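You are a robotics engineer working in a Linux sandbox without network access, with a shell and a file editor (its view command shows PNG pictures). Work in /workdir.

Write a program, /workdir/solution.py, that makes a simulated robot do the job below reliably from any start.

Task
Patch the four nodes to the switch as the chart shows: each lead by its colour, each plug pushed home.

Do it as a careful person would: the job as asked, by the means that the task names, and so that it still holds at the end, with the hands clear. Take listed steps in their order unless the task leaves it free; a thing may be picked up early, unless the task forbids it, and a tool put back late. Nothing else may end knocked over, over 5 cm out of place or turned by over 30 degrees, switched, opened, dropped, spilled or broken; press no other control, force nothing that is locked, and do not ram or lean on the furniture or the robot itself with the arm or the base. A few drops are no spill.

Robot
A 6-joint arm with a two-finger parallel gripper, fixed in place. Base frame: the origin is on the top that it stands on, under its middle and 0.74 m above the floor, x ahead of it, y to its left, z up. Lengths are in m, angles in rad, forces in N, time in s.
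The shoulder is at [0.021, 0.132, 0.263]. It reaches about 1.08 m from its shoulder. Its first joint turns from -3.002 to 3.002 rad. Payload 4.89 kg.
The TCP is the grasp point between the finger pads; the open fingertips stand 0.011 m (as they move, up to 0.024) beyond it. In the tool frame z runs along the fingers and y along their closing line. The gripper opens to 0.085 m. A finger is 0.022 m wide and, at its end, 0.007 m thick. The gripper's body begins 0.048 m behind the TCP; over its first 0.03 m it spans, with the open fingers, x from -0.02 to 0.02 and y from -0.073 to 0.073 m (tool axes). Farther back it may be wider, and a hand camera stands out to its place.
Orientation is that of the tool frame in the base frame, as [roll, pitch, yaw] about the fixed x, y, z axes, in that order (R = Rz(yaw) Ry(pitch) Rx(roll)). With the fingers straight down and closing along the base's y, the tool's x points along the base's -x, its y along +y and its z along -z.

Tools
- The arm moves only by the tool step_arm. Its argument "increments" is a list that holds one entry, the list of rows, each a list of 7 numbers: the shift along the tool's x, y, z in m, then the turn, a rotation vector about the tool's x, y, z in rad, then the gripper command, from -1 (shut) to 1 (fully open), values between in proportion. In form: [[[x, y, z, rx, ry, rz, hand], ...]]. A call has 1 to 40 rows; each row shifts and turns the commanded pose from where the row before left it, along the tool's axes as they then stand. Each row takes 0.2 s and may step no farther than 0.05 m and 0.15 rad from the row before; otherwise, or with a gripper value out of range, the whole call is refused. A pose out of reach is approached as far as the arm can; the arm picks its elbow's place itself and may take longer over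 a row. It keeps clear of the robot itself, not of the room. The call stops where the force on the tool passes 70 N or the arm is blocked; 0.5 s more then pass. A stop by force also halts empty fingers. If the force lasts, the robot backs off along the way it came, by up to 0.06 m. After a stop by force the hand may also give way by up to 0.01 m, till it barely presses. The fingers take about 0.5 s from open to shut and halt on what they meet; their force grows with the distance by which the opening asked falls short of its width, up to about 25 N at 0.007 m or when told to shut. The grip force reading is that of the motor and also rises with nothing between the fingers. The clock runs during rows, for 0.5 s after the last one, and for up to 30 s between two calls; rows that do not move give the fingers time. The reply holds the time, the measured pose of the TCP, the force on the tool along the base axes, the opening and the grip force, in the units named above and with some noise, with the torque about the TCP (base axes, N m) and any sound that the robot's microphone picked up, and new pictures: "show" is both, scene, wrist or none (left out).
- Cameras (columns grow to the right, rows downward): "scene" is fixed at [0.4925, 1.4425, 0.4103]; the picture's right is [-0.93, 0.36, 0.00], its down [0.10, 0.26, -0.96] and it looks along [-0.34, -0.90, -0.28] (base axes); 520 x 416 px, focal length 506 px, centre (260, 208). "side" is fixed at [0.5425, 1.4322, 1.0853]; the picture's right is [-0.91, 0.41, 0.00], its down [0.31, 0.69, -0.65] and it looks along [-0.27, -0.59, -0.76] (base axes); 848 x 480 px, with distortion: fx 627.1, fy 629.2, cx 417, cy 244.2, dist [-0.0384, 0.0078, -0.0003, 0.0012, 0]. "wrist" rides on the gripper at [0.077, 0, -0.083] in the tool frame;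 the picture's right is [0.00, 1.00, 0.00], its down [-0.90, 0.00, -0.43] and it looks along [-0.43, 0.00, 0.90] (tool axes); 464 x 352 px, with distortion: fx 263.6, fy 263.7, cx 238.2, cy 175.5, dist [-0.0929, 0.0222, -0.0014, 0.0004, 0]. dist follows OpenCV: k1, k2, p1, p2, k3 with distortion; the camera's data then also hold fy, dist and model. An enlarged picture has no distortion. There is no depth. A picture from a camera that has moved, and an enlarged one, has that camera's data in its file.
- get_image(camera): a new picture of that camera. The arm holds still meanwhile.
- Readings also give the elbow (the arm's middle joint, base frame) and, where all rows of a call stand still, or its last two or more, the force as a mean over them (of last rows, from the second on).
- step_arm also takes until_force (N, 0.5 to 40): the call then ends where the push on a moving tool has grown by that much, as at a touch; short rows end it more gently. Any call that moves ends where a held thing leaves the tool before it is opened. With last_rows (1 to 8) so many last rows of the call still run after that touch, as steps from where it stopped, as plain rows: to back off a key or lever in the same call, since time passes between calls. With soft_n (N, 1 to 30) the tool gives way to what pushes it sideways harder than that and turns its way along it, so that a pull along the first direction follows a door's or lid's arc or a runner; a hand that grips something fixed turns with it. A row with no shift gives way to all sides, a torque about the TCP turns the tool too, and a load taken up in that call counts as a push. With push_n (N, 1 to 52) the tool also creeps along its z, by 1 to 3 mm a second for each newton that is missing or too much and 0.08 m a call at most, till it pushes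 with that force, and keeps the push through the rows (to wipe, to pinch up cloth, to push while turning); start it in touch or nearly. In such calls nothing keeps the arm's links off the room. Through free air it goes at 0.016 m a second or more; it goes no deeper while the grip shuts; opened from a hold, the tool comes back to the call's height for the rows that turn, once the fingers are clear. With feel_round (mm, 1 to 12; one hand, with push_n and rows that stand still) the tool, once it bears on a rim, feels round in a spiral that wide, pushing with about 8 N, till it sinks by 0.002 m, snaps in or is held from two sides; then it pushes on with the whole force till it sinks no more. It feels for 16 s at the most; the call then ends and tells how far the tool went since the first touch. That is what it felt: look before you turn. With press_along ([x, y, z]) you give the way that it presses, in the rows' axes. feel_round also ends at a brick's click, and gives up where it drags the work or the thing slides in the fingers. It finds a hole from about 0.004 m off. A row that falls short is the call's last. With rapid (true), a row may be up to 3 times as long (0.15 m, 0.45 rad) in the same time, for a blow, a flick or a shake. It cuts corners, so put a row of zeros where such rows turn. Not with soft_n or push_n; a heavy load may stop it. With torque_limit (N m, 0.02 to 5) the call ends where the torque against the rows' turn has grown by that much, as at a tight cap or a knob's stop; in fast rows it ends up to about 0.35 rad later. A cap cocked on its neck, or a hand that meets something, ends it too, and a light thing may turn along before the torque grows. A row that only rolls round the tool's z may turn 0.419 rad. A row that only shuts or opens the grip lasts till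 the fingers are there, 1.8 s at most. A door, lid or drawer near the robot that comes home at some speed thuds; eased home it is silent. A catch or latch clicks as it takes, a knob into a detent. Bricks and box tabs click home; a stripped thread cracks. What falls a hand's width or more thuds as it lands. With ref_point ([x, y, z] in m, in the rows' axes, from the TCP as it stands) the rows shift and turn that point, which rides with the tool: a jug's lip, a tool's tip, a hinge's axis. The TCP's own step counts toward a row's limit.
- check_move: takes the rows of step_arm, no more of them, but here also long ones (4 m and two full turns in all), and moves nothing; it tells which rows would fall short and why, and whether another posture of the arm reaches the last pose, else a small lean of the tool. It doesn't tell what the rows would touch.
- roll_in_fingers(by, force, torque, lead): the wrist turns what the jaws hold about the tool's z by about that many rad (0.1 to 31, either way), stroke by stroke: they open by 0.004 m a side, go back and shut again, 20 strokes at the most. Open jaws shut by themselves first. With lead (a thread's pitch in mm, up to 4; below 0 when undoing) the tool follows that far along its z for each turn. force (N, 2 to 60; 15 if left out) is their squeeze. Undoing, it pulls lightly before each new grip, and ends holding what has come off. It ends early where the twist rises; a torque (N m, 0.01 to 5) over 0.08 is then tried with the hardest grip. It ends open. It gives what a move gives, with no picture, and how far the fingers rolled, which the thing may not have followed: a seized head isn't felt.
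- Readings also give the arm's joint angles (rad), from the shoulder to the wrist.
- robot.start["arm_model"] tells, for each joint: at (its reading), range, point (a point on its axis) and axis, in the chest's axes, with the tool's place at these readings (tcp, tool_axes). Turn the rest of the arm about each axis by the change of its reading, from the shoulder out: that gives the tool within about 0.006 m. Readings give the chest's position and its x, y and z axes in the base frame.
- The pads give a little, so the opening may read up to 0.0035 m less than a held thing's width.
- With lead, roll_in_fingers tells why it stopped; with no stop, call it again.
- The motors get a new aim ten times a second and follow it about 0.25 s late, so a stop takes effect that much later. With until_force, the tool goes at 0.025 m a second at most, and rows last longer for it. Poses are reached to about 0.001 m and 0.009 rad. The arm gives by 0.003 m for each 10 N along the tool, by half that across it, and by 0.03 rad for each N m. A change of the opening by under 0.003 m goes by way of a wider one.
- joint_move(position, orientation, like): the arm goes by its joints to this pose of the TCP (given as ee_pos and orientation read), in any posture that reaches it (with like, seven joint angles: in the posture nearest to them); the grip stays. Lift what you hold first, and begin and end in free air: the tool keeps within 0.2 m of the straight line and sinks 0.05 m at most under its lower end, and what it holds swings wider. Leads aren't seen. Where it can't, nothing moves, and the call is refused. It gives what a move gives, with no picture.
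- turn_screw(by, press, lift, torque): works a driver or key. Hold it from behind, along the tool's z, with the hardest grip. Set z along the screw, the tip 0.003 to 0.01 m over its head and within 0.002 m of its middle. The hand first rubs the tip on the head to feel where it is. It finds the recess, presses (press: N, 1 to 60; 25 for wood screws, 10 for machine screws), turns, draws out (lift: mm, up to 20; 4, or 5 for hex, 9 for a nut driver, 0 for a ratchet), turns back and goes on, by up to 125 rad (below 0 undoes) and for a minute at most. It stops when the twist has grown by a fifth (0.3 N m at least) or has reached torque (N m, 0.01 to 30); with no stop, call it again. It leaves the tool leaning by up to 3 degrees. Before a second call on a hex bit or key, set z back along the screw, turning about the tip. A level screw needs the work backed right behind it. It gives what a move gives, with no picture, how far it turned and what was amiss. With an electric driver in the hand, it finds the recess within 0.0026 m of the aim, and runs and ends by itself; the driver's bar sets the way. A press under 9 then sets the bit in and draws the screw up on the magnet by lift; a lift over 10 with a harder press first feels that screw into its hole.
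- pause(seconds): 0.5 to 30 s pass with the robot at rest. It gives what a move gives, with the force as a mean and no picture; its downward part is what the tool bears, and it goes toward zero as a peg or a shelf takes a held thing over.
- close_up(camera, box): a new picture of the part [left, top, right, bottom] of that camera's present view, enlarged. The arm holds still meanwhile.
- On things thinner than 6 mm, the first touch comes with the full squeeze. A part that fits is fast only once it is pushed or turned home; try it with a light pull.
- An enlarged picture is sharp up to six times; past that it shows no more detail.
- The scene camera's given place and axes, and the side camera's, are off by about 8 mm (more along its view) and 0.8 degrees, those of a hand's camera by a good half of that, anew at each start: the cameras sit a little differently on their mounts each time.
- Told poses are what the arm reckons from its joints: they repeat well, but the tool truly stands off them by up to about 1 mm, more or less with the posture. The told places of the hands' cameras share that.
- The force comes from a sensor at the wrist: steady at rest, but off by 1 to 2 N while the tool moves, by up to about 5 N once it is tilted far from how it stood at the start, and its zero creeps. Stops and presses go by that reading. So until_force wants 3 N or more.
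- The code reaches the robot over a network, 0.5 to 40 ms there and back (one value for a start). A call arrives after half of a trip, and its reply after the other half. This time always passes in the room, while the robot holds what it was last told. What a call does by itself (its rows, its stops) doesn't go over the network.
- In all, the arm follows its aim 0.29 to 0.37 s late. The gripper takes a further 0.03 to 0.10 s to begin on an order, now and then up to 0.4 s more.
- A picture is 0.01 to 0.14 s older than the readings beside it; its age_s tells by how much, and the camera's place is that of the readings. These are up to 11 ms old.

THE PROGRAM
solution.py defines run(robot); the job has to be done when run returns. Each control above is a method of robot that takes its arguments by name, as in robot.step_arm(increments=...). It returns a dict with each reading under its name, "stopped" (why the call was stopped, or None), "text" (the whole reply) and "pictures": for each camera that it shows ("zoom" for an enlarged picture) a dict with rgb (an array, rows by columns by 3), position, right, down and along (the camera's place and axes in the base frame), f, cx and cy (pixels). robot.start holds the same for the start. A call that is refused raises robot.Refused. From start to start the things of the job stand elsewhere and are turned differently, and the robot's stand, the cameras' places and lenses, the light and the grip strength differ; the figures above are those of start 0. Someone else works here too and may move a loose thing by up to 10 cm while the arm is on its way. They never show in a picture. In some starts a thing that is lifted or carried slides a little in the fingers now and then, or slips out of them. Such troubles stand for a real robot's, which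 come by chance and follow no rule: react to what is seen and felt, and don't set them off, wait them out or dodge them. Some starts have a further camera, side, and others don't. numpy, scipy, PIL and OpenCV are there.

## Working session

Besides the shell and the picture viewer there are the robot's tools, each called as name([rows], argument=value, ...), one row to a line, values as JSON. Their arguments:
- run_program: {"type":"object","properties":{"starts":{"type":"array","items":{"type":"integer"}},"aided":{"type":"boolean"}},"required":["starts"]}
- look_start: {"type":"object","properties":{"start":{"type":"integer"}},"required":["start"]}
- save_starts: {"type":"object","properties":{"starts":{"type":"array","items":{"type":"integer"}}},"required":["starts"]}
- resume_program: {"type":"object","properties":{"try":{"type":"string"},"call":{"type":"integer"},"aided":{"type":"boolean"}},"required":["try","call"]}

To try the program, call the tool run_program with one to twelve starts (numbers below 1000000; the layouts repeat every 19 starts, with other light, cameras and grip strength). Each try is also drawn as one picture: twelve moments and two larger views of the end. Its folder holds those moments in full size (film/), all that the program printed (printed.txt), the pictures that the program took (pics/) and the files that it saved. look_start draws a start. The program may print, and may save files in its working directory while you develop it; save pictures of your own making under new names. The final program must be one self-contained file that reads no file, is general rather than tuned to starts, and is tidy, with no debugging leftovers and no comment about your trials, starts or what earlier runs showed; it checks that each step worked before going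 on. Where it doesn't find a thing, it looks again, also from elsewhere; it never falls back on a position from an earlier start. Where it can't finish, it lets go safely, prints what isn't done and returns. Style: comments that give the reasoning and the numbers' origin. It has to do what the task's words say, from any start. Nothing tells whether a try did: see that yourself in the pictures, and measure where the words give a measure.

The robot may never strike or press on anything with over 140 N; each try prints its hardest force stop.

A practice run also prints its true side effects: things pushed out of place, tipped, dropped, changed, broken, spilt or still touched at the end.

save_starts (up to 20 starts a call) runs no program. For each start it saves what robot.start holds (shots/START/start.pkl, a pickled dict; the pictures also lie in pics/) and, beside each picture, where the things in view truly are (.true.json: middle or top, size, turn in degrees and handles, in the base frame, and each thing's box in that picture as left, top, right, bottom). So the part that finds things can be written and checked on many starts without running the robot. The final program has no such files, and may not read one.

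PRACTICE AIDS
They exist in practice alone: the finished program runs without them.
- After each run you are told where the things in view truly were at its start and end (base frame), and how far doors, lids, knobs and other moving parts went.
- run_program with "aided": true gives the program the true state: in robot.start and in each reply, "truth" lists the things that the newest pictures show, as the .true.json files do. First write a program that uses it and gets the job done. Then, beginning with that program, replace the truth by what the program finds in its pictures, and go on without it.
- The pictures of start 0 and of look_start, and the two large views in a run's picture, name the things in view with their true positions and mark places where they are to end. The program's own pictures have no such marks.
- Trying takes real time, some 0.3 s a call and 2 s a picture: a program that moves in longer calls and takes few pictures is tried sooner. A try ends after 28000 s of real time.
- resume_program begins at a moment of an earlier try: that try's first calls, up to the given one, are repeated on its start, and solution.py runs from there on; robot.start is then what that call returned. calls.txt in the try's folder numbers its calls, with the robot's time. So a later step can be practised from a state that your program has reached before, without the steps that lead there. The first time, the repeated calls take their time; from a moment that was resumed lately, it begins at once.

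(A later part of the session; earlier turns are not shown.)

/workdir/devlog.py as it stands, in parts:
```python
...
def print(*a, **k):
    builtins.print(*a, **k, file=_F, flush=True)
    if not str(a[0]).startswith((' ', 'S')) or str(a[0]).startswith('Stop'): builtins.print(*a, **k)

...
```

run_program(starts=[770,771,772,773,774,775,776,777,778])

```text
start 770: the program ran to its end; ended at 874 s after 466 calls; force stops 0; side effects: none; picture: runs/041_start770/film.png
truly, at the start (base frame, m): red patch lead middle [0.671, -0.222, 0.003]; red patch plug middle [0.696, -0.313, 0.006], turned -178.0 degrees; red patch plug middle [0.653, -0.314, 0.006], turned -178.0 degrees; green patch lead middle [0.811, -0.213, 0.003]; green patch plug middle [0.857, -0.295, 0.006], turned -164.0 degrees; green patch plug middle [0.816, -0.307, 0.006], turned -164.0 degrees; yellow patch lead middle [0.559, -0.205, 0.003]; yellow patch plug middle [0.595, -0.292, 0.006], turned -171.0 degrees; yellow patch plug middle [0.552, -0.299, 0.006], turned -171.0 degrees; blue patch lead middle [0.763, -0.283, 0.003]; blue patch plug middle [0.773, -0.376, 0.006], turned 173.0 degrees; blue patch plug middle [0.73, -0.371, 0.006], turned 173.0 degrees; orange node module middle [0.453, -0.322, 0.031], turned -180.0 degrees; grey relay middle [0.453, -0.222, 0.023], turned -180.0 degrees; yellow node module middle [0.495, -0.322, 0.031], turned -180.0 degrees; power module middle [0.495, -0.222, 0.026], turned 180.0 degrees
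truly, at the end (base frame, m): red patch lead middle [0.776, -0.339, 0.023]; red patch plug middle [0.858, -0.416, 0.042], turned -177.0 degrees; red patch plug middle [0.695, -0.42, 0.042], turned 179.0 degrees; green patch lead middle [0.782, -0.33, 0.022]; green patch plug middle [0.813, -0.417, 0.042], turned -179.0 degrees; green patch plug middle [0.755, -0.418, 0.042], turned -179.0 degrees; yellow patch lead middle [0.634, -0.333, 0.022]; yellow patch plug middle [0.665, -0.42, 0.042], turned -179.0 degrees; yellow patch plug middle [0.607, -0.421, 0.042], turned -179.0 degrees; blue patch lead middle [0.64, -0.34, 0.022]; blue patch plug middle [0.724, -0.418, 0.042], turned -176.0 degrees; blue patch plug middle [0.561, -0.422, 0.042], turned 179.0 degrees; patch rig middle [0.711, -0.481, 0.04], turned -179.0 degrees; green node module middle [0.495, -0.417, 0.031], turned -180.0 degrees; yellow node module middle [0.495, -0.322, 0.031], turned -180.0 degrees; patch chart middle [0.726, -0.609, 0.13], turned -178.0 degrees
the yellow plug didn't lie flat; looking again
All four leads are patched and latched.

start 771: the program ran to its end; ended at 1064 s after 576 calls; force stops 0; side effects: none; picture: runs/041_start771/film.png
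truly, at the start (base frame, m): red patch lead middle [0.284, 0.778, 0.003]; red patch plug middle [0.193, 0.758, 0.006], turned 90.0 degrees; red patch plug middle [0.193, 0.801, 0.006], turned 87.0 degrees; green patch lead middle [0.323, 0.622, 0.003]; green patch plug middle [0.231, 0.602, 0.006], turned 90.0 degrees; green patch plug middle [0.232, 0.645, 0.006], turned 90.0 degrees; yellow patch lead middle [0.312, 0.845, 0.019]; yellow patch plug middle [0.224, 0.858, 0.009], turned -7.0 degrees; yellow patch plug middle [0.235, 0.892, 0.007], turned 151.0 degrees; blue patch lead middle [0.25, 0.676, 0.003]; blue patch plug middle [0.157, 0.661, 0.006], turned 84.0 degrees; blue patch plug middle [0.161, 0.704, 0.006], turned 84.0 degrees; orange t-shirt middle [0.125, 0.393, 0.03], its own corners (two of the hem, then the upper outer ends) [[0.16, 0.382, 0.002], [0.151, 0.324, 0.002], [0.169, 0.361, 0.023], [0.091, 0.393, 0.002]], the middle of its top edge [0.092, 0.33, 0.002], 21% lying open; patch rig middle [0.036, 0.737, 0.04], turned 91.0 degrees
truly, at the end (base frame, m): red patch lead middle [0.178, 0.67, 0.024]; red patch plug middle [0.099, 0.59, 0.042], turned 92.0 degrees; red patch plug middle [0.097, 0.752, 0.042], turned 87.0 degrees; green patch lead middle [0.187, 0.665, 0.024]; green patch plug middle [0.098, 0.635, 0.042], turned 91.0 degrees; green patch plug middle [0.098, 0.693, 0.042], turned 91.0 degrees; yellow patch lead middle [0.184, 0.818, 0.023]; yellow patch plug middle [0.097, 0.783, 0.042], turned 91.0 degrees; yellow patch plug middle [0.096, 0.841, 0.042], turned 91.0 degrees; blue patch lead middle [0.175, 0.807, 0.022]; blue patch plug middle [0.097, 0.724, 0.042], turned 92.0 degrees; blue patch plug middle [0.094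, 0.886, 0.042], turned 89.0 degrees; patch rig middle [0.035, 0.737, 0.04], turned 91.0 degrees; yellow node module middle [0.176, 0.955, 0.031], turned 90.0 degrees; green node module middle [0.081, 0.955, 0.031], turned 90.0 degrees; patch chart middle [-0.108, 0.742, 0.13], turned 88.0 degrees
the yellow plug didn't lie flat; looking again
the yellow plug didn't lie flat; looking again
All four leads are patched and latched.

start 772: the program ran to its end; ended at 860 s after 458 calls; force stops 0; side effects: none; picture: runs/041_start772/film.png
truly, at the start (base frame, m): red patch lead middle [0.253, 0.781, 0.003]; red patch plug middle [0.164, 0.752, 0.006], turned 95.0 degrees; red patch plug middle [0.16, 0.794, 0.006], turned 95.0 degrees; green patch lead middle [0.319, 0.6, 0.004]; green patch plug middle [0.226, 0.594, 0.006], turned 80.0 degrees; green patch plug middle [0.233, 0.637, 0.007], turned 80.0 degrees; yellow patch lead middle [0.318, 0.864, 0.003]; yellow patch plug middle [0.232, 0.827, 0.006], turned 100.0 degrees; yellow patch plug middle [0.225, 0.87, 0.006], turned 100.0 degrees; blue patch lead middle [0.234, 0.637, 0.003]; blue patch plug middle [0.14, 0.639, 0.006], turned 75.0 degrees; blue patch plug middle [0.151, 0.681, 0.006], turned 75.0 degrees; patch chart middle [-0.099, 0.759, 0.13], turned 90.0 degrees; patch rig middle [0.038, 0.74, 0.04], turned 90.0 degrees; orange t-shirt middle [0.127, 0.393, 0.03], its own corners (two of the hem, then the upper outer ends) [[0.162, 0.382, 0.002], [0.152, 0.324, 0.002], [0.171, 0.361, 0.023], [0.092, 0.393, 0.002]], the middle of its top edge [0.093, 0.329, 0.002], 21% lying open; green node module middle [0.083, 0.955, 0.031], turned 90.0 degrees
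truly, at the end (base frame, m): red patch lead middle [0.179, 0.672, 0.023]; red patch plug middle [0.1, 0.591, 0.042], turned 91.0 degrees; red patch plug middle [0.1, 0.754, 0.042], turned 88.0 degrees; green patch lead middle [0.188, 0.665, 0.023]; green patch plug middle [0.1, 0.637, 0.042], turned 90.0 degrees; green patch plug middle [0.1, 0.695, 0.042], turned 90.0 degrees; yellow patch lead middle [0.188, 0.813, 0.023]; yellow patch plug middle [0.099, 0.785, 0.042], turned 90.0 degrees; yellow patch plug middle [0.1, 0.843, 0.042], turned 90.0 degrees; blue patch lead middle [0.179, 0.806, 0.022]; blue patch plug middle [0.1, 0.725, 0.042], turned 91.0 degrees; blue patch plug middle [0.1, 0.888, 0.042], turned 89.0 degrees; patch rig middle [0.038, 0.74, 0.04], turned 90.0 degrees; yellow node module middle [0.178, 0.955, 0.031], turned 90.0 degrees; green node module middle [0.083, 0.955, 0.031], turned 90.0 degrees; patch chart middle [-0.099, 0.759, 0.13], turned 90.0 degrees
All four leads are patched and latched.

start 773: the program ran to its end; ended at 878 s after 456 calls; force stops 0; side effects: none; picture: runs/041_start773/film.png
truly, at the start (base frame, m): red patch lead middle [0.243, 0.788, 0.003]; red patch plug middle [0.153, 0.761, 0.006], turned 93.0 degrees; red patch plug middle [0.15, 0.803, 0.006], turned 93.0 degrees; green patch lead middle [0.33, 0.619, 0.003]; green patch plug middle [0.241, 0.592, 0.006], turned 94.0 degrees; green patch plug middle [0.238, 0.635, 0.006], turned 94.0 degrees; yellow patch lead middle [0.342, 0.817, 0.003]; yellow patch plug middle [0.253, 0.791, 0.007], turned 92.0 degrees; yellow patch plug middle [0.25, 0.834, 0.006], turned 93.0 degrees; blue patch lead middle [0.248,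 0.684, 0.003]; blue patch plug middle [0.154, 0.67, 0.006], turned 85.0 degrees; blue patch plug middle [0.158, 0.713, 0.006], turned 85.0 degrees
truly, at the end (base frame, m): red patch lead middle [0.185, 0.675, 0.021]; red patch plug middle [0.106, 0.594, 0.042], turned 91.0 degrees; red patch plug middle [0.107, 0.757, 0.042], turned 89.0 degrees; green patch lead middle [0.195, 0.668, 0.022]; green patch plug middle [0.107, 0.64, 0.042], turned 90.0 degrees; green patch plug middle [0.107, 0.698, 0.042], turned 90.0 degrees; yellow patch lead middle [0.195, 0.816, 0.022]; yellow patch plug middle [0.107, 0.788, 0.042], turned 90.0 degrees; yellow patch plug middle [0.107, 0.846, 0.042], turned 90.0 degrees; blue patch lead middle [0.186, 0.809, 0.023]; blue patch plug middle [0.107, 0.728, 0.042], turned 90.0 degrees; blue patch plug middle [0.107, 0.891, 0.042], turned 88.0 degrees; patch rig middle [0.045, 0.743, 0.04], turned 90.0 degrees; yellow node module middle [0.176, 0.955, 0.031], turned 90.0 degrees; green node module middle [0.081, 0.955, 0.031], turned 90.0 degrees; patch chart middle [-0.084, 0.736, 0.13], turned 87.0 degrees
All four leads are patched and latched.

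start 774: the program ran to its end; ended at 806 s after 454 calls; force stops 0; side effects: none; picture: runs/041_start774/film.png
truly, at the start (base frame, m): red patch lead middle [0.245, 0.783, 0.003]; red patch plug middle [0.152, 0.769, 0.006], turned 85.0 degrees; red patch plug middle [0.155, 0.812, 0.006], turned 85.0 degrees; green patch lead middle [0.268, 0.612, 0.003]; green patch plug middle [0.177, 0.59, 0.006], turned 91.0 degrees; green patch plug middle [0.177, 0.633, 0.006], turned 91.0 degrees; yellow patch lead middle [0.265, 0.897, 0.003]; yellow patch plug middle [0.183, 0.853, 0.006], turned 105.0 degrees; yellow patch plug middle [0.172, 0.894, 0.006], turned 105.0 degrees; blue patch lead middle [0.315, 0.726, 0.003]; blue patch plug middle [0.224, 0.699, 0.006], turned 93.0 degrees; blue patch plug middle [0.222, 0.742, 0.006], turned 93.0 degrees; orange t-shirt middle [0.127, 0.393, 0.03], its own corners (two of the hem, then the upper outer ends) [[0.162, 0.382, 0.002], [0.152, 0.324, 0.002], [0.171, 0.361, 0.023], [0.092, 0.393, 0.002]], the middle of its top edge [0.093, 0.329, 0.002], 21% lying open
truly, at the end (base frame, m): red patch lead middle [0.168, 0.679, 0.021]; red patch plug middle [0.092, 0.595, 0.042], turned 95.0 degrees; red patch plug middle [0.085, 0.757, 0.042], turned 89.0 degrees; green patch lead middle [0.176, 0.674, 0.022]; green patch plug middle [0.09, 0.641, 0.042], turned 92.0 degrees; green patch plug middle [0.087, 0.699, 0.042], turned 92.0 degrees; yellow patch lead middle [0.171, 0.821, 0.026]; yellow patch plug middle [0.083, 0.788, 0.042], turned 92.0 degrees; yellow patch plug middle [0.08, 0.846, 0.042], turned 92.0 degrees; blue patch lead middle [0.164, 0.814, 0.025]; blue patch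 plug middle [0.087, 0.729, 0.042], turned 95.0 degrees; blue patch plug middle [0.08, 0.891, 0.042], turned 90.0 degrees; patch rig middle [0.024, 0.741, 0.04], turned 92.0 degrees; yellow node module middle [0.178, 0.955, 0.031], turned 90.0 degrees; green node module middle [0.083, 0.955, 0.031], turned 90.0 degrees; patch chart middle [-0.116, 0.743, 0.13], turned 86.0 degrees
All four leads are patched and latched.

start 775: the program ran to its end; ended at 917 s after 490 calls; force stops 0; side effects: none; picture: runs/041_start775/film.png
truly, at the start (base frame, m): red patch lead middle [0.231, 0.783, 0.003]; red patch plug middle [0.143, 0.754, 0.006], turned 95.0 degrees; red patch plug middle [0.137, 0.795, 0.006], turned 92.0 degrees; green patch lead middle [0.312, 0.61, 0.003]; green patch plug middle [0.219, 0.6, 0.006], turned 83.0 degrees; green patch plug middle [0.224, 0.643, 0.006], turned 83.0 degrees; yellow patch lead middle [0.241, 0.834, 0.004]; yellow patch plug middle [0.153, 0.862, 0.006], turned 60.0 degrees; yellow patch plug middle [0.163, 0.88, 0.006], turned 73.0 degrees; blue patch lead middle [0.308, 0.759, 0.004]; blue patch plug middle [0.217, 0.737, 0.006], turned 90.0 degrees; blue patch plug middle [0.216, 0.779, 0.007], turned 90.0 degrees; orange t-shirt middle [0.127, 0.393, 0.03], its own corners (two of the hem, then the upper outer ends) [[0.162, 0.382, 0.002], [0.152, 0.324, 0.002], [0.171, 0.361, 0.023], [0.092, 0.393, 0.002]], the middle of its top edge [0.093, 0.33, 0.002], 21% lying open; patch rig middle [0.038, 0.74, 0.04], turned 90.0 degrees
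truly, at the end (base frame, m): red patch lead middle [0.179, 0.673, 0.021]; red patch plug middle [0.1, 0.592, 0.042], turned 93.0 degrees; red patch plug middle [0.1, 0.755, 0.042], turned 89.0 degrees; green patch lead middle [0.188, 0.666, 0.022]; green patch plug middle [0.1, 0.637, 0.042], turned 90.0 degrees; green patch plug middle [0.1, 0.695, 0.042], turned 90.0 degrees; yellow patch lead middle [0.188, 0.815, 0.025]; yellow patch plug middle [0.1, 0.785, 0.042], turned 90.0 degrees; yellow patch plug middle [0.099, 0.843, 0.042], turned 90.0 degrees; blue patch lead middle [0.179, 0.806, 0.023]; blue patch plug middle [0.1, 0.726, 0.042], turned 93.0 degrees; blue patch plug middle [0.1, 0.888, 0.042], turned 88.0 degrees; patch rig middle [0.038, 0.74, 0.04], turned 90.0 degrees; yellow node module middle [0.178, 0.955, 0.031], turned 90.0 degrees; green node module middle [0.083, 0.955, 0.031], turned 90.0 degrees; orange node module middle [0.178, 0.997, 0.031], turned 90.0 degrees
the blue plug didn't lie flat; looking again
All four leads are patched and latched.

start 776: the program ran to its end; ended at 887 s after 483 calls; force stops 0; side effects: none; picture: runs/041_start776/film.png
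truly, at the start (base frame, m): red patch lead middle [0.244, 0.797, 0.003]; red patch plug middle [0.158, 0.759, 0.006], turned 100.0 degrees; red patch plug middle [0.15, 0.801, 0.006], turned 100.0 degrees; green patch lead middle [0.288, 0.608, 0.003]; green patch plug middle [0.199, 0.578, 0.006], turned 96.0 degrees; green patch plug middle [0.195, 0.621, 0.006], turned 96.0 degrees; yellow patch lead middle [0.299, 0.876, 0.003]; yellow patch plug middle [0.206, 0.863, 0.006], turned 84.0 degrees; yellow patch plug middle [0.21, 0.906, 0.006], turned 84.0 degrees; blue patch lead middle [0.245, 0.696, 0.003]; blue patch plug middle [0.154, 0.669, 0.006], turned 93.0 degrees; blue patch plug middle [0.152, 0.712, 0.006], turned 93.0 degrees; orange t-shirt middle [0.127, 0.393, 0.03], its own corners (two of the hem, then the upper outer ends) [[0.162, 0.382, 0.002], [0.152, 0.324, 0.002], [0.171, 0.361, 0.023], [0.092, 0.393, 0.002]], the middle of its top edge [0.093, 0.33, 0.002], 21% lying open
truly, at the end (base frame, m): red patch lead middle [0.167, 0.664, 0.021]; red patch plug middle [0.084, 0.588, 0.042], turned 88.0 degrees; red patch plug middle [0.093, 0.751, 0.042], turned 85.0 degrees; green patch lead middle [0.175, 0.658, 0.022]; green patch plug middle [0.086, 0.634, 0.042], turned 87.0 degrees; green patch plug middle [0.09, 0.691, 0.042], turned 87.0 degrees; yellow patch lead middle [0.184, 0.807, 0.024]; yellow patch plug middle [0.095, 0.781, 0.042], turned 87.0 degrees; yellow patch plug middle [0.097, 0.84, 0.042], turned 87.0 degrees; blue patch lead middle [0.175, 0.8, 0.024]; blue patch plug middle [0.091, 0.722, 0.042], turned 90.0 degrees; blue patch plug middle [0.099, 0.885, 0.042], turned 86.0 degrees; patch rig middle [0.03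, 0.739, 0.04], turned 87.0 degrees; yellow node module middle [0.178, 0.955, 0.031], turned 90.0 degrees; green node module middle [0.083, 0.955, 0.031], turned 90.0 degrees; patch chart middle [-0.12, 0.745, 0.13], turned 89.0 degrees
All four leads are patched and latched.

start 777: the program ran to its end; ended at 893 s after 480 calls; force stops 0; side effects: none; picture: runs/041_start777/film.png
truly, at the start (base frame, m): red patch lead middle [0.231, 0.759, 0.003]; red patch plug middle [0.137, 0.758, 0.006], turned 77.0 degrees; red patch plug middle [0.147, 0.8, 0.006], turned 77.0 degrees; green patch lead middle [0.248, 0.633, 0.003]; green patch plug middle [0.167, 0.587, 0.006], turned 107.0 degrees; green patch plug middle [0.154, 0.628, 0.006], turned 107.0 degrees; yellow patch lead middle [0.308, 0.847, 0.003]; yellow patch plug middle [0.214, 0.844, 0.006], turned 79.0 degrees; yellow patch plug middle [0.223, 0.886, 0.006], turned 79.0 degrees; blue patch lead middle [0.321, 0.692, 0.003]; blue patch plug middle [0.229, 0.669, 0.006], turned 92.0 degrees; blue patch plug middle [0.229, 0.712, 0.006], turned 90.0 degrees; patch chart middle [-0.101, 0.73, 0.13], turned 89.0 degrees; patch rig middle [0.04, 0.742, 0.039], turned 88.0 degrees; orange t-shirt middle [0.127, 0.393, 0.03], its own corners (two of the hem, then the upper outer ends) [[0.162, 0.382, 0.001], [0.152, 0.324, 0.002], [0.171, 0.361, 0.023], [0.092, 0.393, 0.001]], the middle of its top edge [0.093, 0.329, 0.002], 21% lying open
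truly, at the end (base frame, m): red patch lead middle [0.178, 0.669, 0.021]; red patch plug middle [0.096, 0.592, 0.042], turned 90.0 degrees; red patch plug middle [0.102, 0.754, 0.042], turned 85.0 degrees; green patch lead middle [0.187, 0.663, 0.022]; green patch plug middle [0.098, 0.637, 0.042], turned 88.0 degrees; green patch plug middle [0.101, 0.695, 0.042], turned 88.0 degrees; yellow patch lead middle [0.193, 0.811, 0.024]; yellow patch plug middle [0.104, 0.785, 0.042], turned 88.0 degrees; yellow patch plug middle [0.106, 0.843, 0.042], turned 88.0 degrees; blue patch lead middle [0.184, 0.804, 0.024]; blue patch plug middle [0.101, 0.726, 0.042], turned 91.0 degrees; blue patch plug middle [0.106, 0.888, 0.042], turned 86.0 degrees; patch rig middle [0.04, 0.742, 0.039], turned 88.0 degrees; yellow node module middle [0.178, 0.955, 0.03], turned 90.0 degrees; green node module middle [0.083, 0.955, 0.03], turned 90.0 degrees; patch chart middle [-0.101, 0.73, 0.13], turned 89.0 degrees
All four leads are patched and latched.

start 778: the program ran to its end; ended at 819 s after 431 calls; force stops 0; side effects: none; picture: runs/041_start778/film.png
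truly, at the start (base frame, m): red patch lead middle [0.652, -0.197, 0.003]; red patch plug middle [0.695, -0.28, 0.006], turned -166.0 degrees; red patch plug middle [0.653, -0.291, 0.006], turned -166.0 degrees; green patch lead middle [0.864, -0.227, 0.003]; green patch plug middle [0.864, -0.321, 0.006], turned 167.0 degrees; green patch plug middle [0.822, -0.311, 0.006], turned 167.0 degrees; yellow patch lead middle [0.55, -0.189, 0.003]; yellow patch plug middle [0.59, -0.274, 0.006], turned -168.0 degrees; yellow patch plug middle [0.548, -0.283, 0.006], turned -168.0 degrees; blue patch lead middle [0.781, -0.215, 0.003]; blue patch plug middle [0.782, -0.309, 0.006], turned 167.0 degrees; blue patch plug middle [0.74, -0.299, 0.006], turned 167.0 degrees; orange node module middle [0.453, -0.322, 0.031], turned -180.0 degrees; yellow node module middle [0.495, -0.322, 0.031], turned -180.0 degrees; red node module middle [0.453, -0.417, 0.031], turned -180.0 degrees; green node module middle [0.495, -0.417, 0.031], turned -180.0 degrees
truly, at the end (base frame, m): red patch lead middle [0.763, -0.277, 0.023]; red patch plug middle [0.844, -0.354, 0.042], turned -177.0 degrees; red patch plug middle [0.682, -0.357, 0.042], turned 178.0 degrees; green patch lead middle [0.769, -0.268, 0.023]; green patch plug middle [0.799, -0.356, 0.042], turned -179.0 degrees; green patch plug middle [0.741, -0.356, 0.042], turned -179.0 degrees; yellow patch lead middle [0.62, -0.271, 0.022]; yellow patch plug middle [0.651, -0.358, 0.042], turned -179.0 degrees; yellow patch plug middle [0.593, -0.359, 0.042], turned -179.0 degrees; blue patch lead middle [0.627, -0.279, 0.022]; blue patch plug middle [0.71, -0.357, 0.042], turned -176.0 degrees; blue patch plug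 middle [0.548, -0.359, 0.042], turned 178.0 degrees; patch rig middle [0.697, -0.419, 0.04], turned -179.0 degrees; yellow node module middle [0.495, -0.322, 0.031], turned -180.0 degrees; power module middle [0.495, -0.222, 0.026], turned -180.0 degrees; green node module middle [0.495, -0.417, 0.031], turned -180.0 degrees
All four leads are patched and latched.
```

View /workdir/runs/041_start771/film.png

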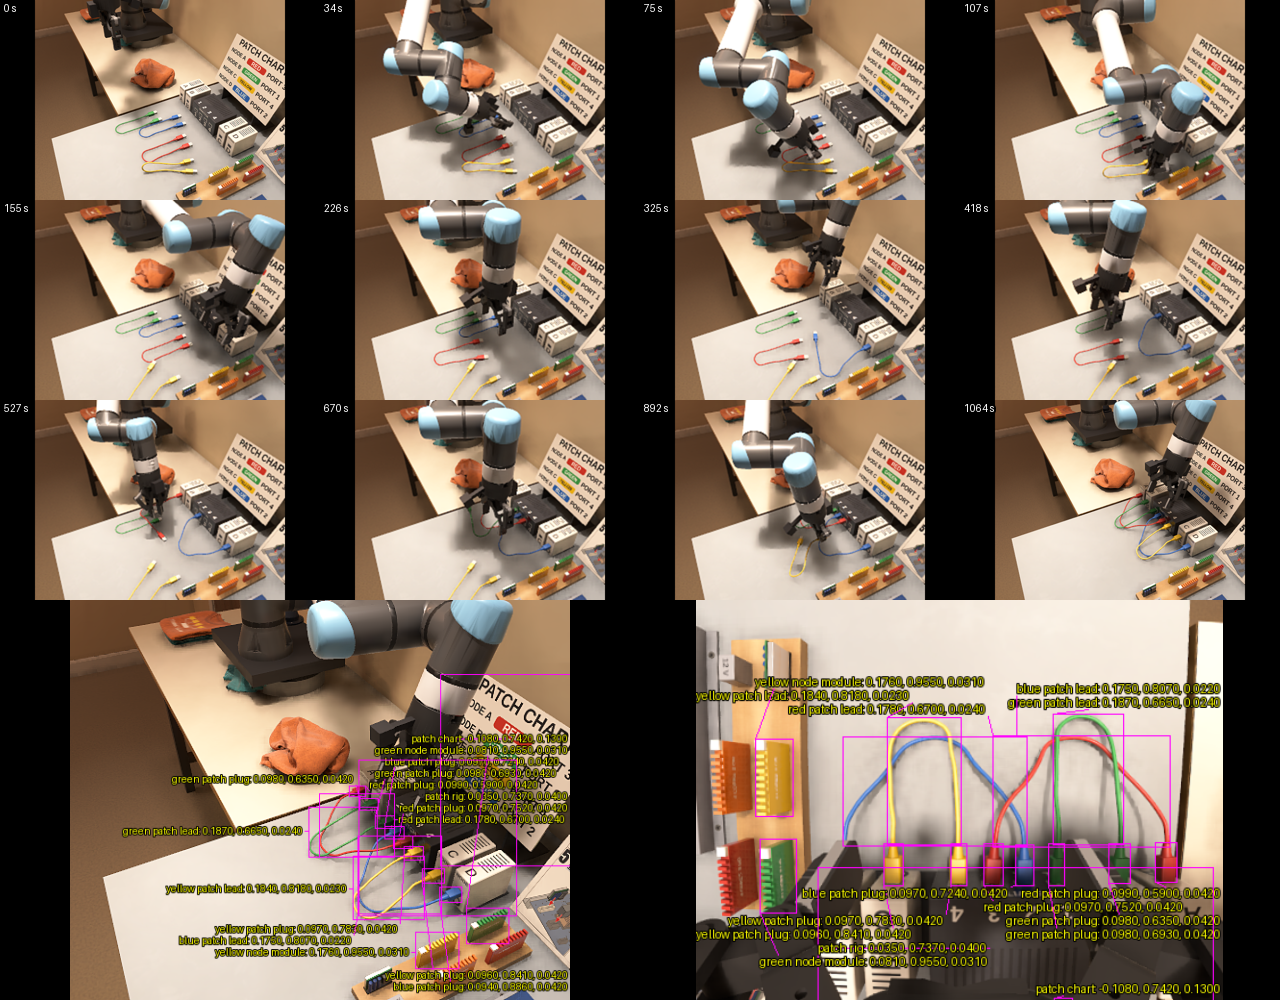

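```bash
cd /workdir && ls runs/040_start769/pics | tail -12 && ls runs/040_start769/film && grep -n -i -E "click|snap|sound" runs/040_start769/calls.txt | head -20; tail -30 runs/040_start769/calls.txt | cut -c1-220
```

```text
614_wrist.json
614_wrist.png
615_zoom.json
615_zoom.png
636_wrist.json
636_wrist.png
638_wrist.json
638_wrist.png
640_wrist.json
640_wrist.png
642_wrist.json
642_wrist.png
00_0s.png
01_31s.png
02_60s.png
03_156s.png
04_214s.png
05_266s.png
06_331s.png
07_435s.png
08_558s.png
09_802s.png
10_1001s.png
11_1203s.png
567 1171.2 s step_arm
568 1171.2 s get_image
569 1171.2 s close_up
570 1172.8 s step_arm
571 1173.9 s step_arm
572 1175.0 s step_arm
573 1176.3 s step_arm
574 1177.6 s step_arm
575 1178.8 s step_arm
576 1180.1 s step_arm
577 1181.4 s step_arm
578 1182.7 s step_arm
579 1184.0 s step_arm
580 1185.2 s step_arm
581 1186.5 s step_arm
582 1187.8 s step_arm
583 1189.1 s step_arm
584 1190.4 s step_arm
585 1191.7 s step_arm
586 1192.7 s step_arm
587 1194.8 s step_arm
588 1196.5 s step_arm
589 1198.4 s step_arm
590 1198.4 s get_image
591 1199.9 s step_arm
592 1199.9 s get_image
593 1201.4 s step_arm
594 1201.4 s get_image
595 1202.9 s step_arm
596 1202.9 s get_image
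```

```bash
cd /workdir && ls runs/040_start769/pics | grep png | tail -30 | tr '\n' ' '; echo; ls runs/041_start771/pics | grep png | tail -30 | tr '\n' ' '; python - <<'E'
from PIL import Image
import glob
out=[]
for d in ['runs/040_start769','runs/041_start771']:
    z=sorted(glob.glob(d+'/pics/*_zoom.png'))[-4:]
    out.append([Image.open(p).convert('RGB') for p in z]); print(z,[i.size for i in out[-1]])
W=400;H=330
im=Image.new('RGB',(W*4,H*2))
for r,row in enumerate(out):
    for c,i in enumerate(row):
        i=i.copy(); i.thumbnail((W,H)); im.paste(i,(c*W,r*H))
im.save('cmp_updown.png')
E
```

```text
503_wrist.png 505_wrist.png 507_wrist.png 511_wrist.png 512_zoom.png 521_wrist.png 522_zoom.png 545_wrist.png 547_wrist.png 549_wrist.png 552_wrist.png 554_wrist.png 556_wrist.png 558_wrist.png 561_wrist.png 562_zoom.png 572_wrist.png 573_zoom.png 594_wrist.png 596_wrist.png 598_wrist.png 600_wrist.png 603_wrist.png 604_zoom.png 614_wrist.png 615_zoom.png 636_wrist.png 638_wrist.png 640_wrist.png 642_wrist.png 
489_wrist.png 491_wrist.png 494_wrist.png 495_zoom.png 505_wrist.png 506_zoom.png 527_wrist.png 529_wrist.png 531_wrist.png 533_wrist.png 536_wrist.png 537_zoom.png 550_wrist.png 552_wrist.png 554_wrist.png 556_wrist.png 559_wrist.png 560_zoom.png 573_wrist.png 575_wrist.png 577_wrist.png 579_wrist.png 582_wrist.png 583_zoom.png 593_wrist.png 594_zoom.png 615_wrist.png 617_wrist.png 619_wrist.png 621_wrist.png ['runs/040_start769/pics/562_zoom.png', 'runs/040_start769/pics/573_zoom.png', 'runs/040_start769/pics/604_zoom.png', 'runs/040_start769/pics/615_zoom.png'] [(464, 354), (464, 354), (464, 354), (464, 354)]
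['runs/041_start771/pics/537_zoom.png', 'runs/041_start771/pics/560_zoom.png', 'runs/041_start771/pics/583_zoom.png', 'runs/041_start771/pics/594_zoom.png'] [(464, 354), (464, 354), (464, 354), (464, 354)]
```

View /workdir/cmp_updown.png

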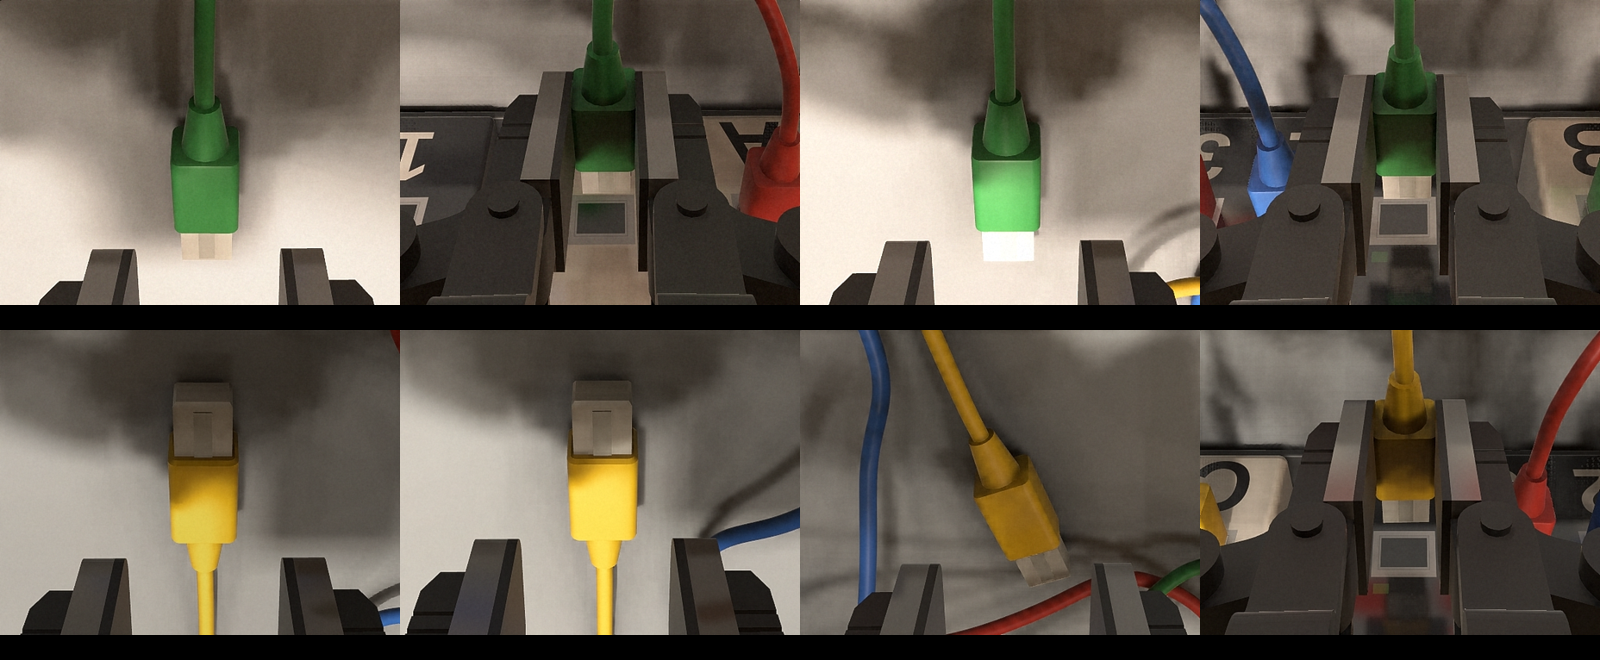

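```bash
cd /workdir && python - <<'E'
from PIL import Image, ImageDraw
import glob
z=sorted(glob.glob('runs/040_start769/pics/*_zoom.png'))
print(len(z),[p.split('/')[-1][:3] for p in z])
W=266;H=203
n=len(z); cols=6; rows=(n+cols-1)//cols
im=Image.new('RGB',(W*cols,H*rows))
for k,p in enumerate(z):
    i=Image.open(p).convert('RGB'); i.thumbnail((W,H)); ImageDraw.Draw(i).text((3,3),p.split('/')[-1][:3],fill=(255,0,255)); im.paste(i,((k%cols)*W,(k//cols)*H))
im.save('cmp_updown.png')
E
```

```text
24 ['023', '037', '064', '090', '102', '147', '158', '200', '230', '254', '285', '296', '333', '357', '367', '403', '458', '471', '512', '522', '562', '573', '604', '615']
```

View /workdir/cmp_updown.png

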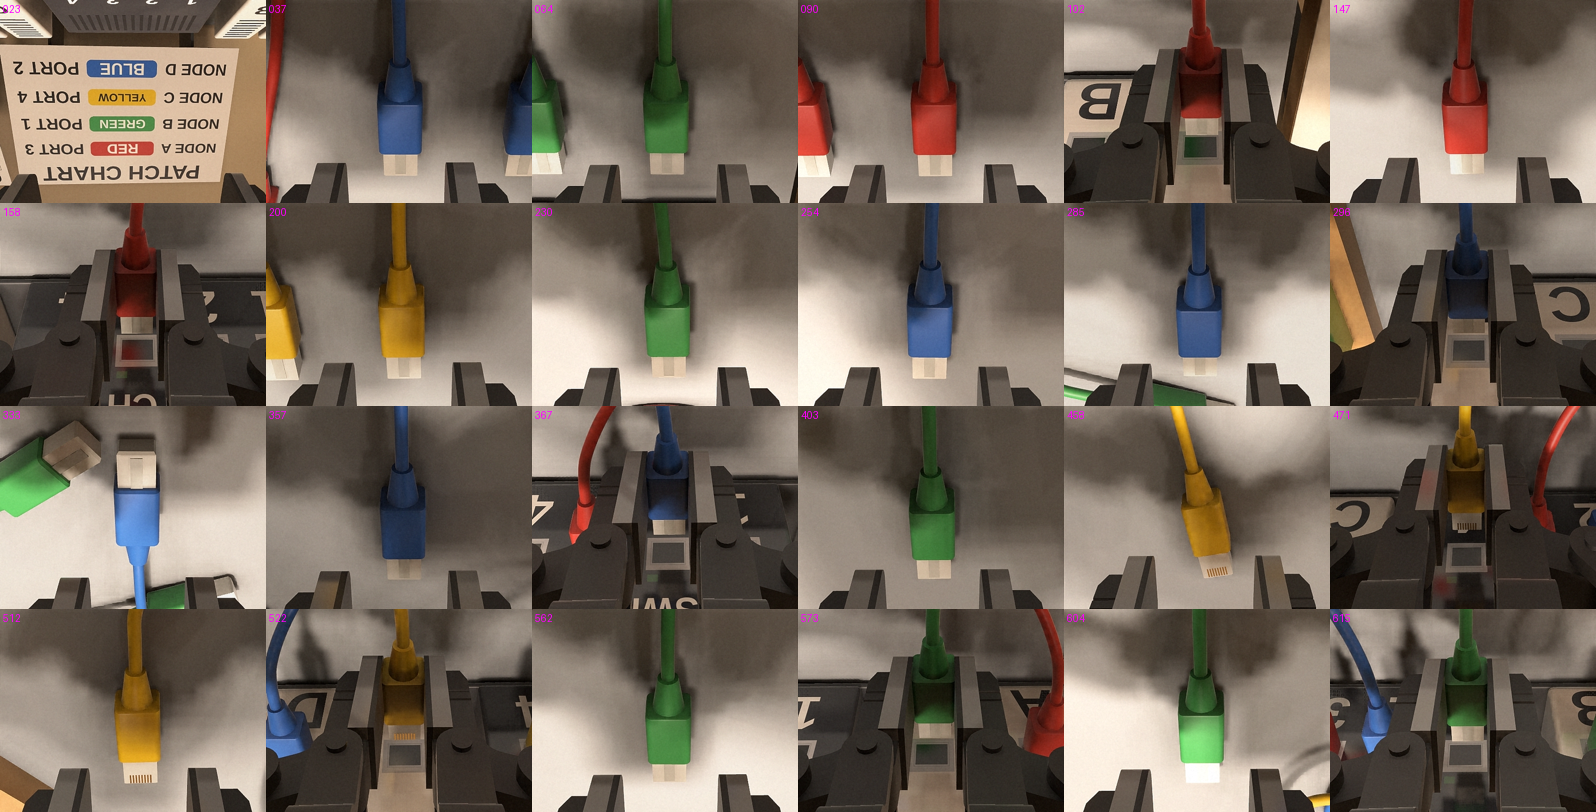

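```bash
cd /workdir && grep -n -E "^(def|class) |^    def " solution.py | sed -n 1,200p | cut -c1-110 | tr '\n' ';' | fold -w 3000
```

```text
23:class Trouble(Exception):;27:def turn(vector):;31:def turn_between(a, b):;36:def wrap(angle):;40:def heading(vector):;44:class Pose:;47:    def __init__(self, p=(0, 0, 0), R=np.eye(3)):;50:    def __call__(self, points):;53:    def __mul__(self, other):;56:    def local(self, points):;59:    def inverse(self):;62:    def shifted(self, by):;65:    def nudged(self, six):;70:def flat_pose(p, yaw):;74:def hand_axes(yaw, tilt):;81:class Arm:;84:    def __init__(self, robot):;93:    def pose(self):;97:    def joints(self):;101:    def force(self):;105:    def opening(self):;108:    def forward(self, joints):;119:    def solve(self, goal, joints, spare):;134:    def line(start, goal, step, laps=0):;144:    def route(self, goals, step=0.045, either_way=True, spare=0.02):;165:    def can(self, *goals):;169:    def send(self, poses, rest=1, **options):;190:    def move(self, *goals, step=0.045, either_way=True, **options):;196:    def shift(self, by, step=0.01, **options):;199:    def settle_at(self, goal, within=0.0003, tries=4):;208:    def set_opening(self, width):;212:    def open_to(self, width):;219:class View:;222:    def __init__(self, picture, mount=np.zeros(6)):;232:    def project(self, points, camera=None):;245:    def holds(self, pixels, border=0):;248:    def sample(self, image, points):;254:    def grey(self):;258:def plane_grid(pose, xs, ys):;272:def balanced(rgb, white):;281:def hue_match(name, hue, value, slack=0):;289:def colour_maps(rgb, white):;295:def white_of(pixels):;313:def port_place(name):;317:def tops_template(cell):;331:def rig_guesses(view, middle, span, cell):;350:    def fine(image):;372:def rig_search(picture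, shifts, middle, span, cell, mount=np.zeros(6)):;381:def distinct(guesses):;392:def port_template(name, half_width, cell):;396:    def box(width, height):;404:def spot_ports(view, rig, search, half_width=0.0115, cell=0.00025):;426:def fit_rig(sightings, rig, mount, loose, fit_mount):;432:    def unpack(v):;436:    def misses(v):;463:def corners(low, high):;467:def ring(x, radius):;482:def seat(rig, port, short=0.0):;487:def yaw_of(pose):;491:def pitch_of(pose):;495:def outside(outline, pixels):;503:class LeadView(View):;510:    def __init__(self, picture, mount, white, open_hand=None, slack=0):;541:    def evidence(self):;546:    def mask_out(self, points):;552:def presence(views, points, expected=False):;566:def plug_pattern(yaw, cell):;578:def fit_plug(views, colour, guess, sigmas, others=()):;588:    def distances(view, pose, pixels, pixel_size):;633:class Scene:;642:    def __init__(self, views, rig, latched, wide=False):;676:    def is_seated(self, plug):;679:    def course(self, colour):;685:    def lies_on(self, upper, lower):;696:    def crossing(self, colour):;705:    def on_open_bench(self, plug):;710:    def side(self, colour, plug):;719:    def cable_of(self, colour, plug):;724:    def follow(self, colour, plug, length):;747:    def spots(self, volume, known):;768:    def next_plug(self, colour, volume, 
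known):;786:    def loose_plugs(self, colour, volume):;806:def find_badges(view):;829:def glyph_code(ink):;839:def read_glyphs(glyphs, alphabet):;848:def read_chart(view):;885:def hold_on(along, tilt, rise=0.0, yaw=0.0):;892:def drawn_back(tool, distance):;896:def lowest(tool):;901:def gaps(tool, opening, balls):;913:def balls(points, radius=0.0):;918:def plug_balls(plug):;922:def rig_balls(rig):;929:class Grasp:;932:    def __init__(self, cost, tool, opening, hold, by_cable=False):;936:class Room:;942:    def __init__(self, scene, plug=None, without=None):;959:    def cost(self, tool, opening, loose):;967:    def on_floor(self, tool, height):;970:    def boot_grasps(self, plug, to_insert=True):;994:    def cable_grasps(self, plug, beyond=0.0):;1007:    def crowding(self, points):;1030:class Job:;1031:    def __init__(self, robot):;1046:    def picture(self, camera="wrist"):;1049:    def look(self):;1052:    def enlarged(self, view, points, margin=12):;1061:    def at_height(self, pose, height):;1064:    def travel(self, goal, height=0.11):;1079:    def visit(self, stations, height=0.11):;1091:    def rig_candidates(self):;1107:    def find_rig(self):;1115:    def rig_from_above(self):;1128:    def calibrate(self, rough):;1151:    def track_rig(self, sightings, slack):;1162:    def read_chart(self):;1176:    def bench_views(self, stations):;1184:    def survey(self):;1201:    def ports_of(self, colour):;1205:    def undone(self):;1208:    def urgency(self, colour):;1218:    def next_lead(self):;1229:    def blocker(self, colour, movable):;1237:    def takeable(self, colour):;1243:    def reachable(self, grasps, limit=np.inf, places=()):;1261:    def grasp_to_insert(self, colour, plug):;1267:    def lies_flat(self, colour, plug):;1270:    def anchor(self, colour):;1275:    def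 resting(self, port, side, depth, apart):;1280:    def advance(self, colour, in_the_way):;1297:    def first_plug(self, colour):;1325:    def second_plug(self, colour, port):;1334:    def against(self, colour, plug, side, place):;1338:    def places_for(self, colour, plug):;1358:    def lay_elsewhere(self, colour, pinch_cost=4):;1387:    def uncross(self, colour):;1408:    def roll_over(self, colour, plug):;1431:    def held(self):;1434:    def trailing_side(self, colour, plug):;1437:    def pick(self, colour, plug, grasp):;1461:    def close_on(self, colour, plug, grasp, tool):;1487:    def overhead(self, place, side):;1501:    def carry(self, *ways):;1509:    def line_up(self, colour, port, touched):;1535:    def insert(self, colour, plug, port):;1555:    def push_home(self, port, again=False):;1592:    def push_again(self, colour, port):;1599:    def release(self, opening):;1604:    def let_go(self):;1616:    def patch(self):;1631:def run(robot):;
```

```bash
cd /workdir && sed -n 1,40p solution.py; grep -n -i -E "snap|latch|tug" solution.py
```

```text
"""Patch four nodes to a switch as the chart shows.

The fixed cameras tell roughly where the rig (the switch and its nodes) stands. The hand camera then
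measures it by its ports, reads the chart and maps the leads, anew before each step. Each plug is
taken by its boot, lined up by sight, pushed till its latch snaps and tried with a pull. A lead that
lies in the way, or whose plug can't be taken cleanly, is first laid elsewhere.
"""
import contextlib
import functools
import itertools

import cv2
import numpy as np
from scipy.ndimage import gaussian_filter1d, map_coordinates
from scipy.optimize import least_squares
from scipy.spatial.distance import cdist
from scipy.spatial.transform import Rotation

UP = np.array([0.0, 0.0, 1.0])
DEG = np.pi / 180


class Trouble(Exception):
    """A step that didn't work out; the text says which."""


def turn(vector):
    return Rotation.from_rotvec(vector).as_matrix()


def turn_between(a, b):
    """Rotation vector, in the axes of a, that takes the axes a to the axes b."""
    return Rotation.from_matrix(a.T @ b).as_rotvec()


def wrap(angle):
    return (angle + np.pi) % (2 * np.pi) - np.pi


def heading(vector):
5:taken by its boot, lined up by sight, pushed till its latch snaps and tried with a pull. A lead that
636:    latched, seated: {port: colour}, as known before and as seen now; plugs: {colour: poses of its loose plugs};
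642:    def __init__(self, views, rig, latched, wide=False):
660:        self.seated.update({port: latched[port] for i, port in enumerate(PORTS)
661:                            if port in latched and still[latched[port]][i].mean() > 0.35})
1037:        self.home = set()  # ports whose plug has latched and stood a pull
1192:        latched = {port: self.wanted[port] for port in self.home}
1193:        self.scene = Scene(views, self.rig, latched)
1196:            self.scene = Scene(views + self.bench_views(WIDE_SURVEY), self.rig, latched, wide=True)
1465:        or squeezed edge to edge snaps over hard.
1556:        """Pushes in small steps till the latch snaps, tries it with a pull and lets go. False if it isn't fast.
1558:        As measured: the nose slides in under 5 N, the latch begins to bear 6 mm from home and snaps at 10 to 13 N.
1559:        A plug that holds without a snap may only be jammed, so it counts once it was taken anew and pushed `again`.
1567:        push, felt, snapped = 0.0, False, False
1571:            (push, to_go), snapped = state(), "snap" in arm.reading["text"]
1573:            if snapped or push > 17 or to_go < -0.005 or (on_rim and felt):
1584:        if push > -4.5 or to_go > deepest + (0.003 if snapped else 0.0012):
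1587:        if snapped or again:
1642:    print("Not patched: " + ", ".join(missing) if missing else "All four leads are patched and latched.")
```

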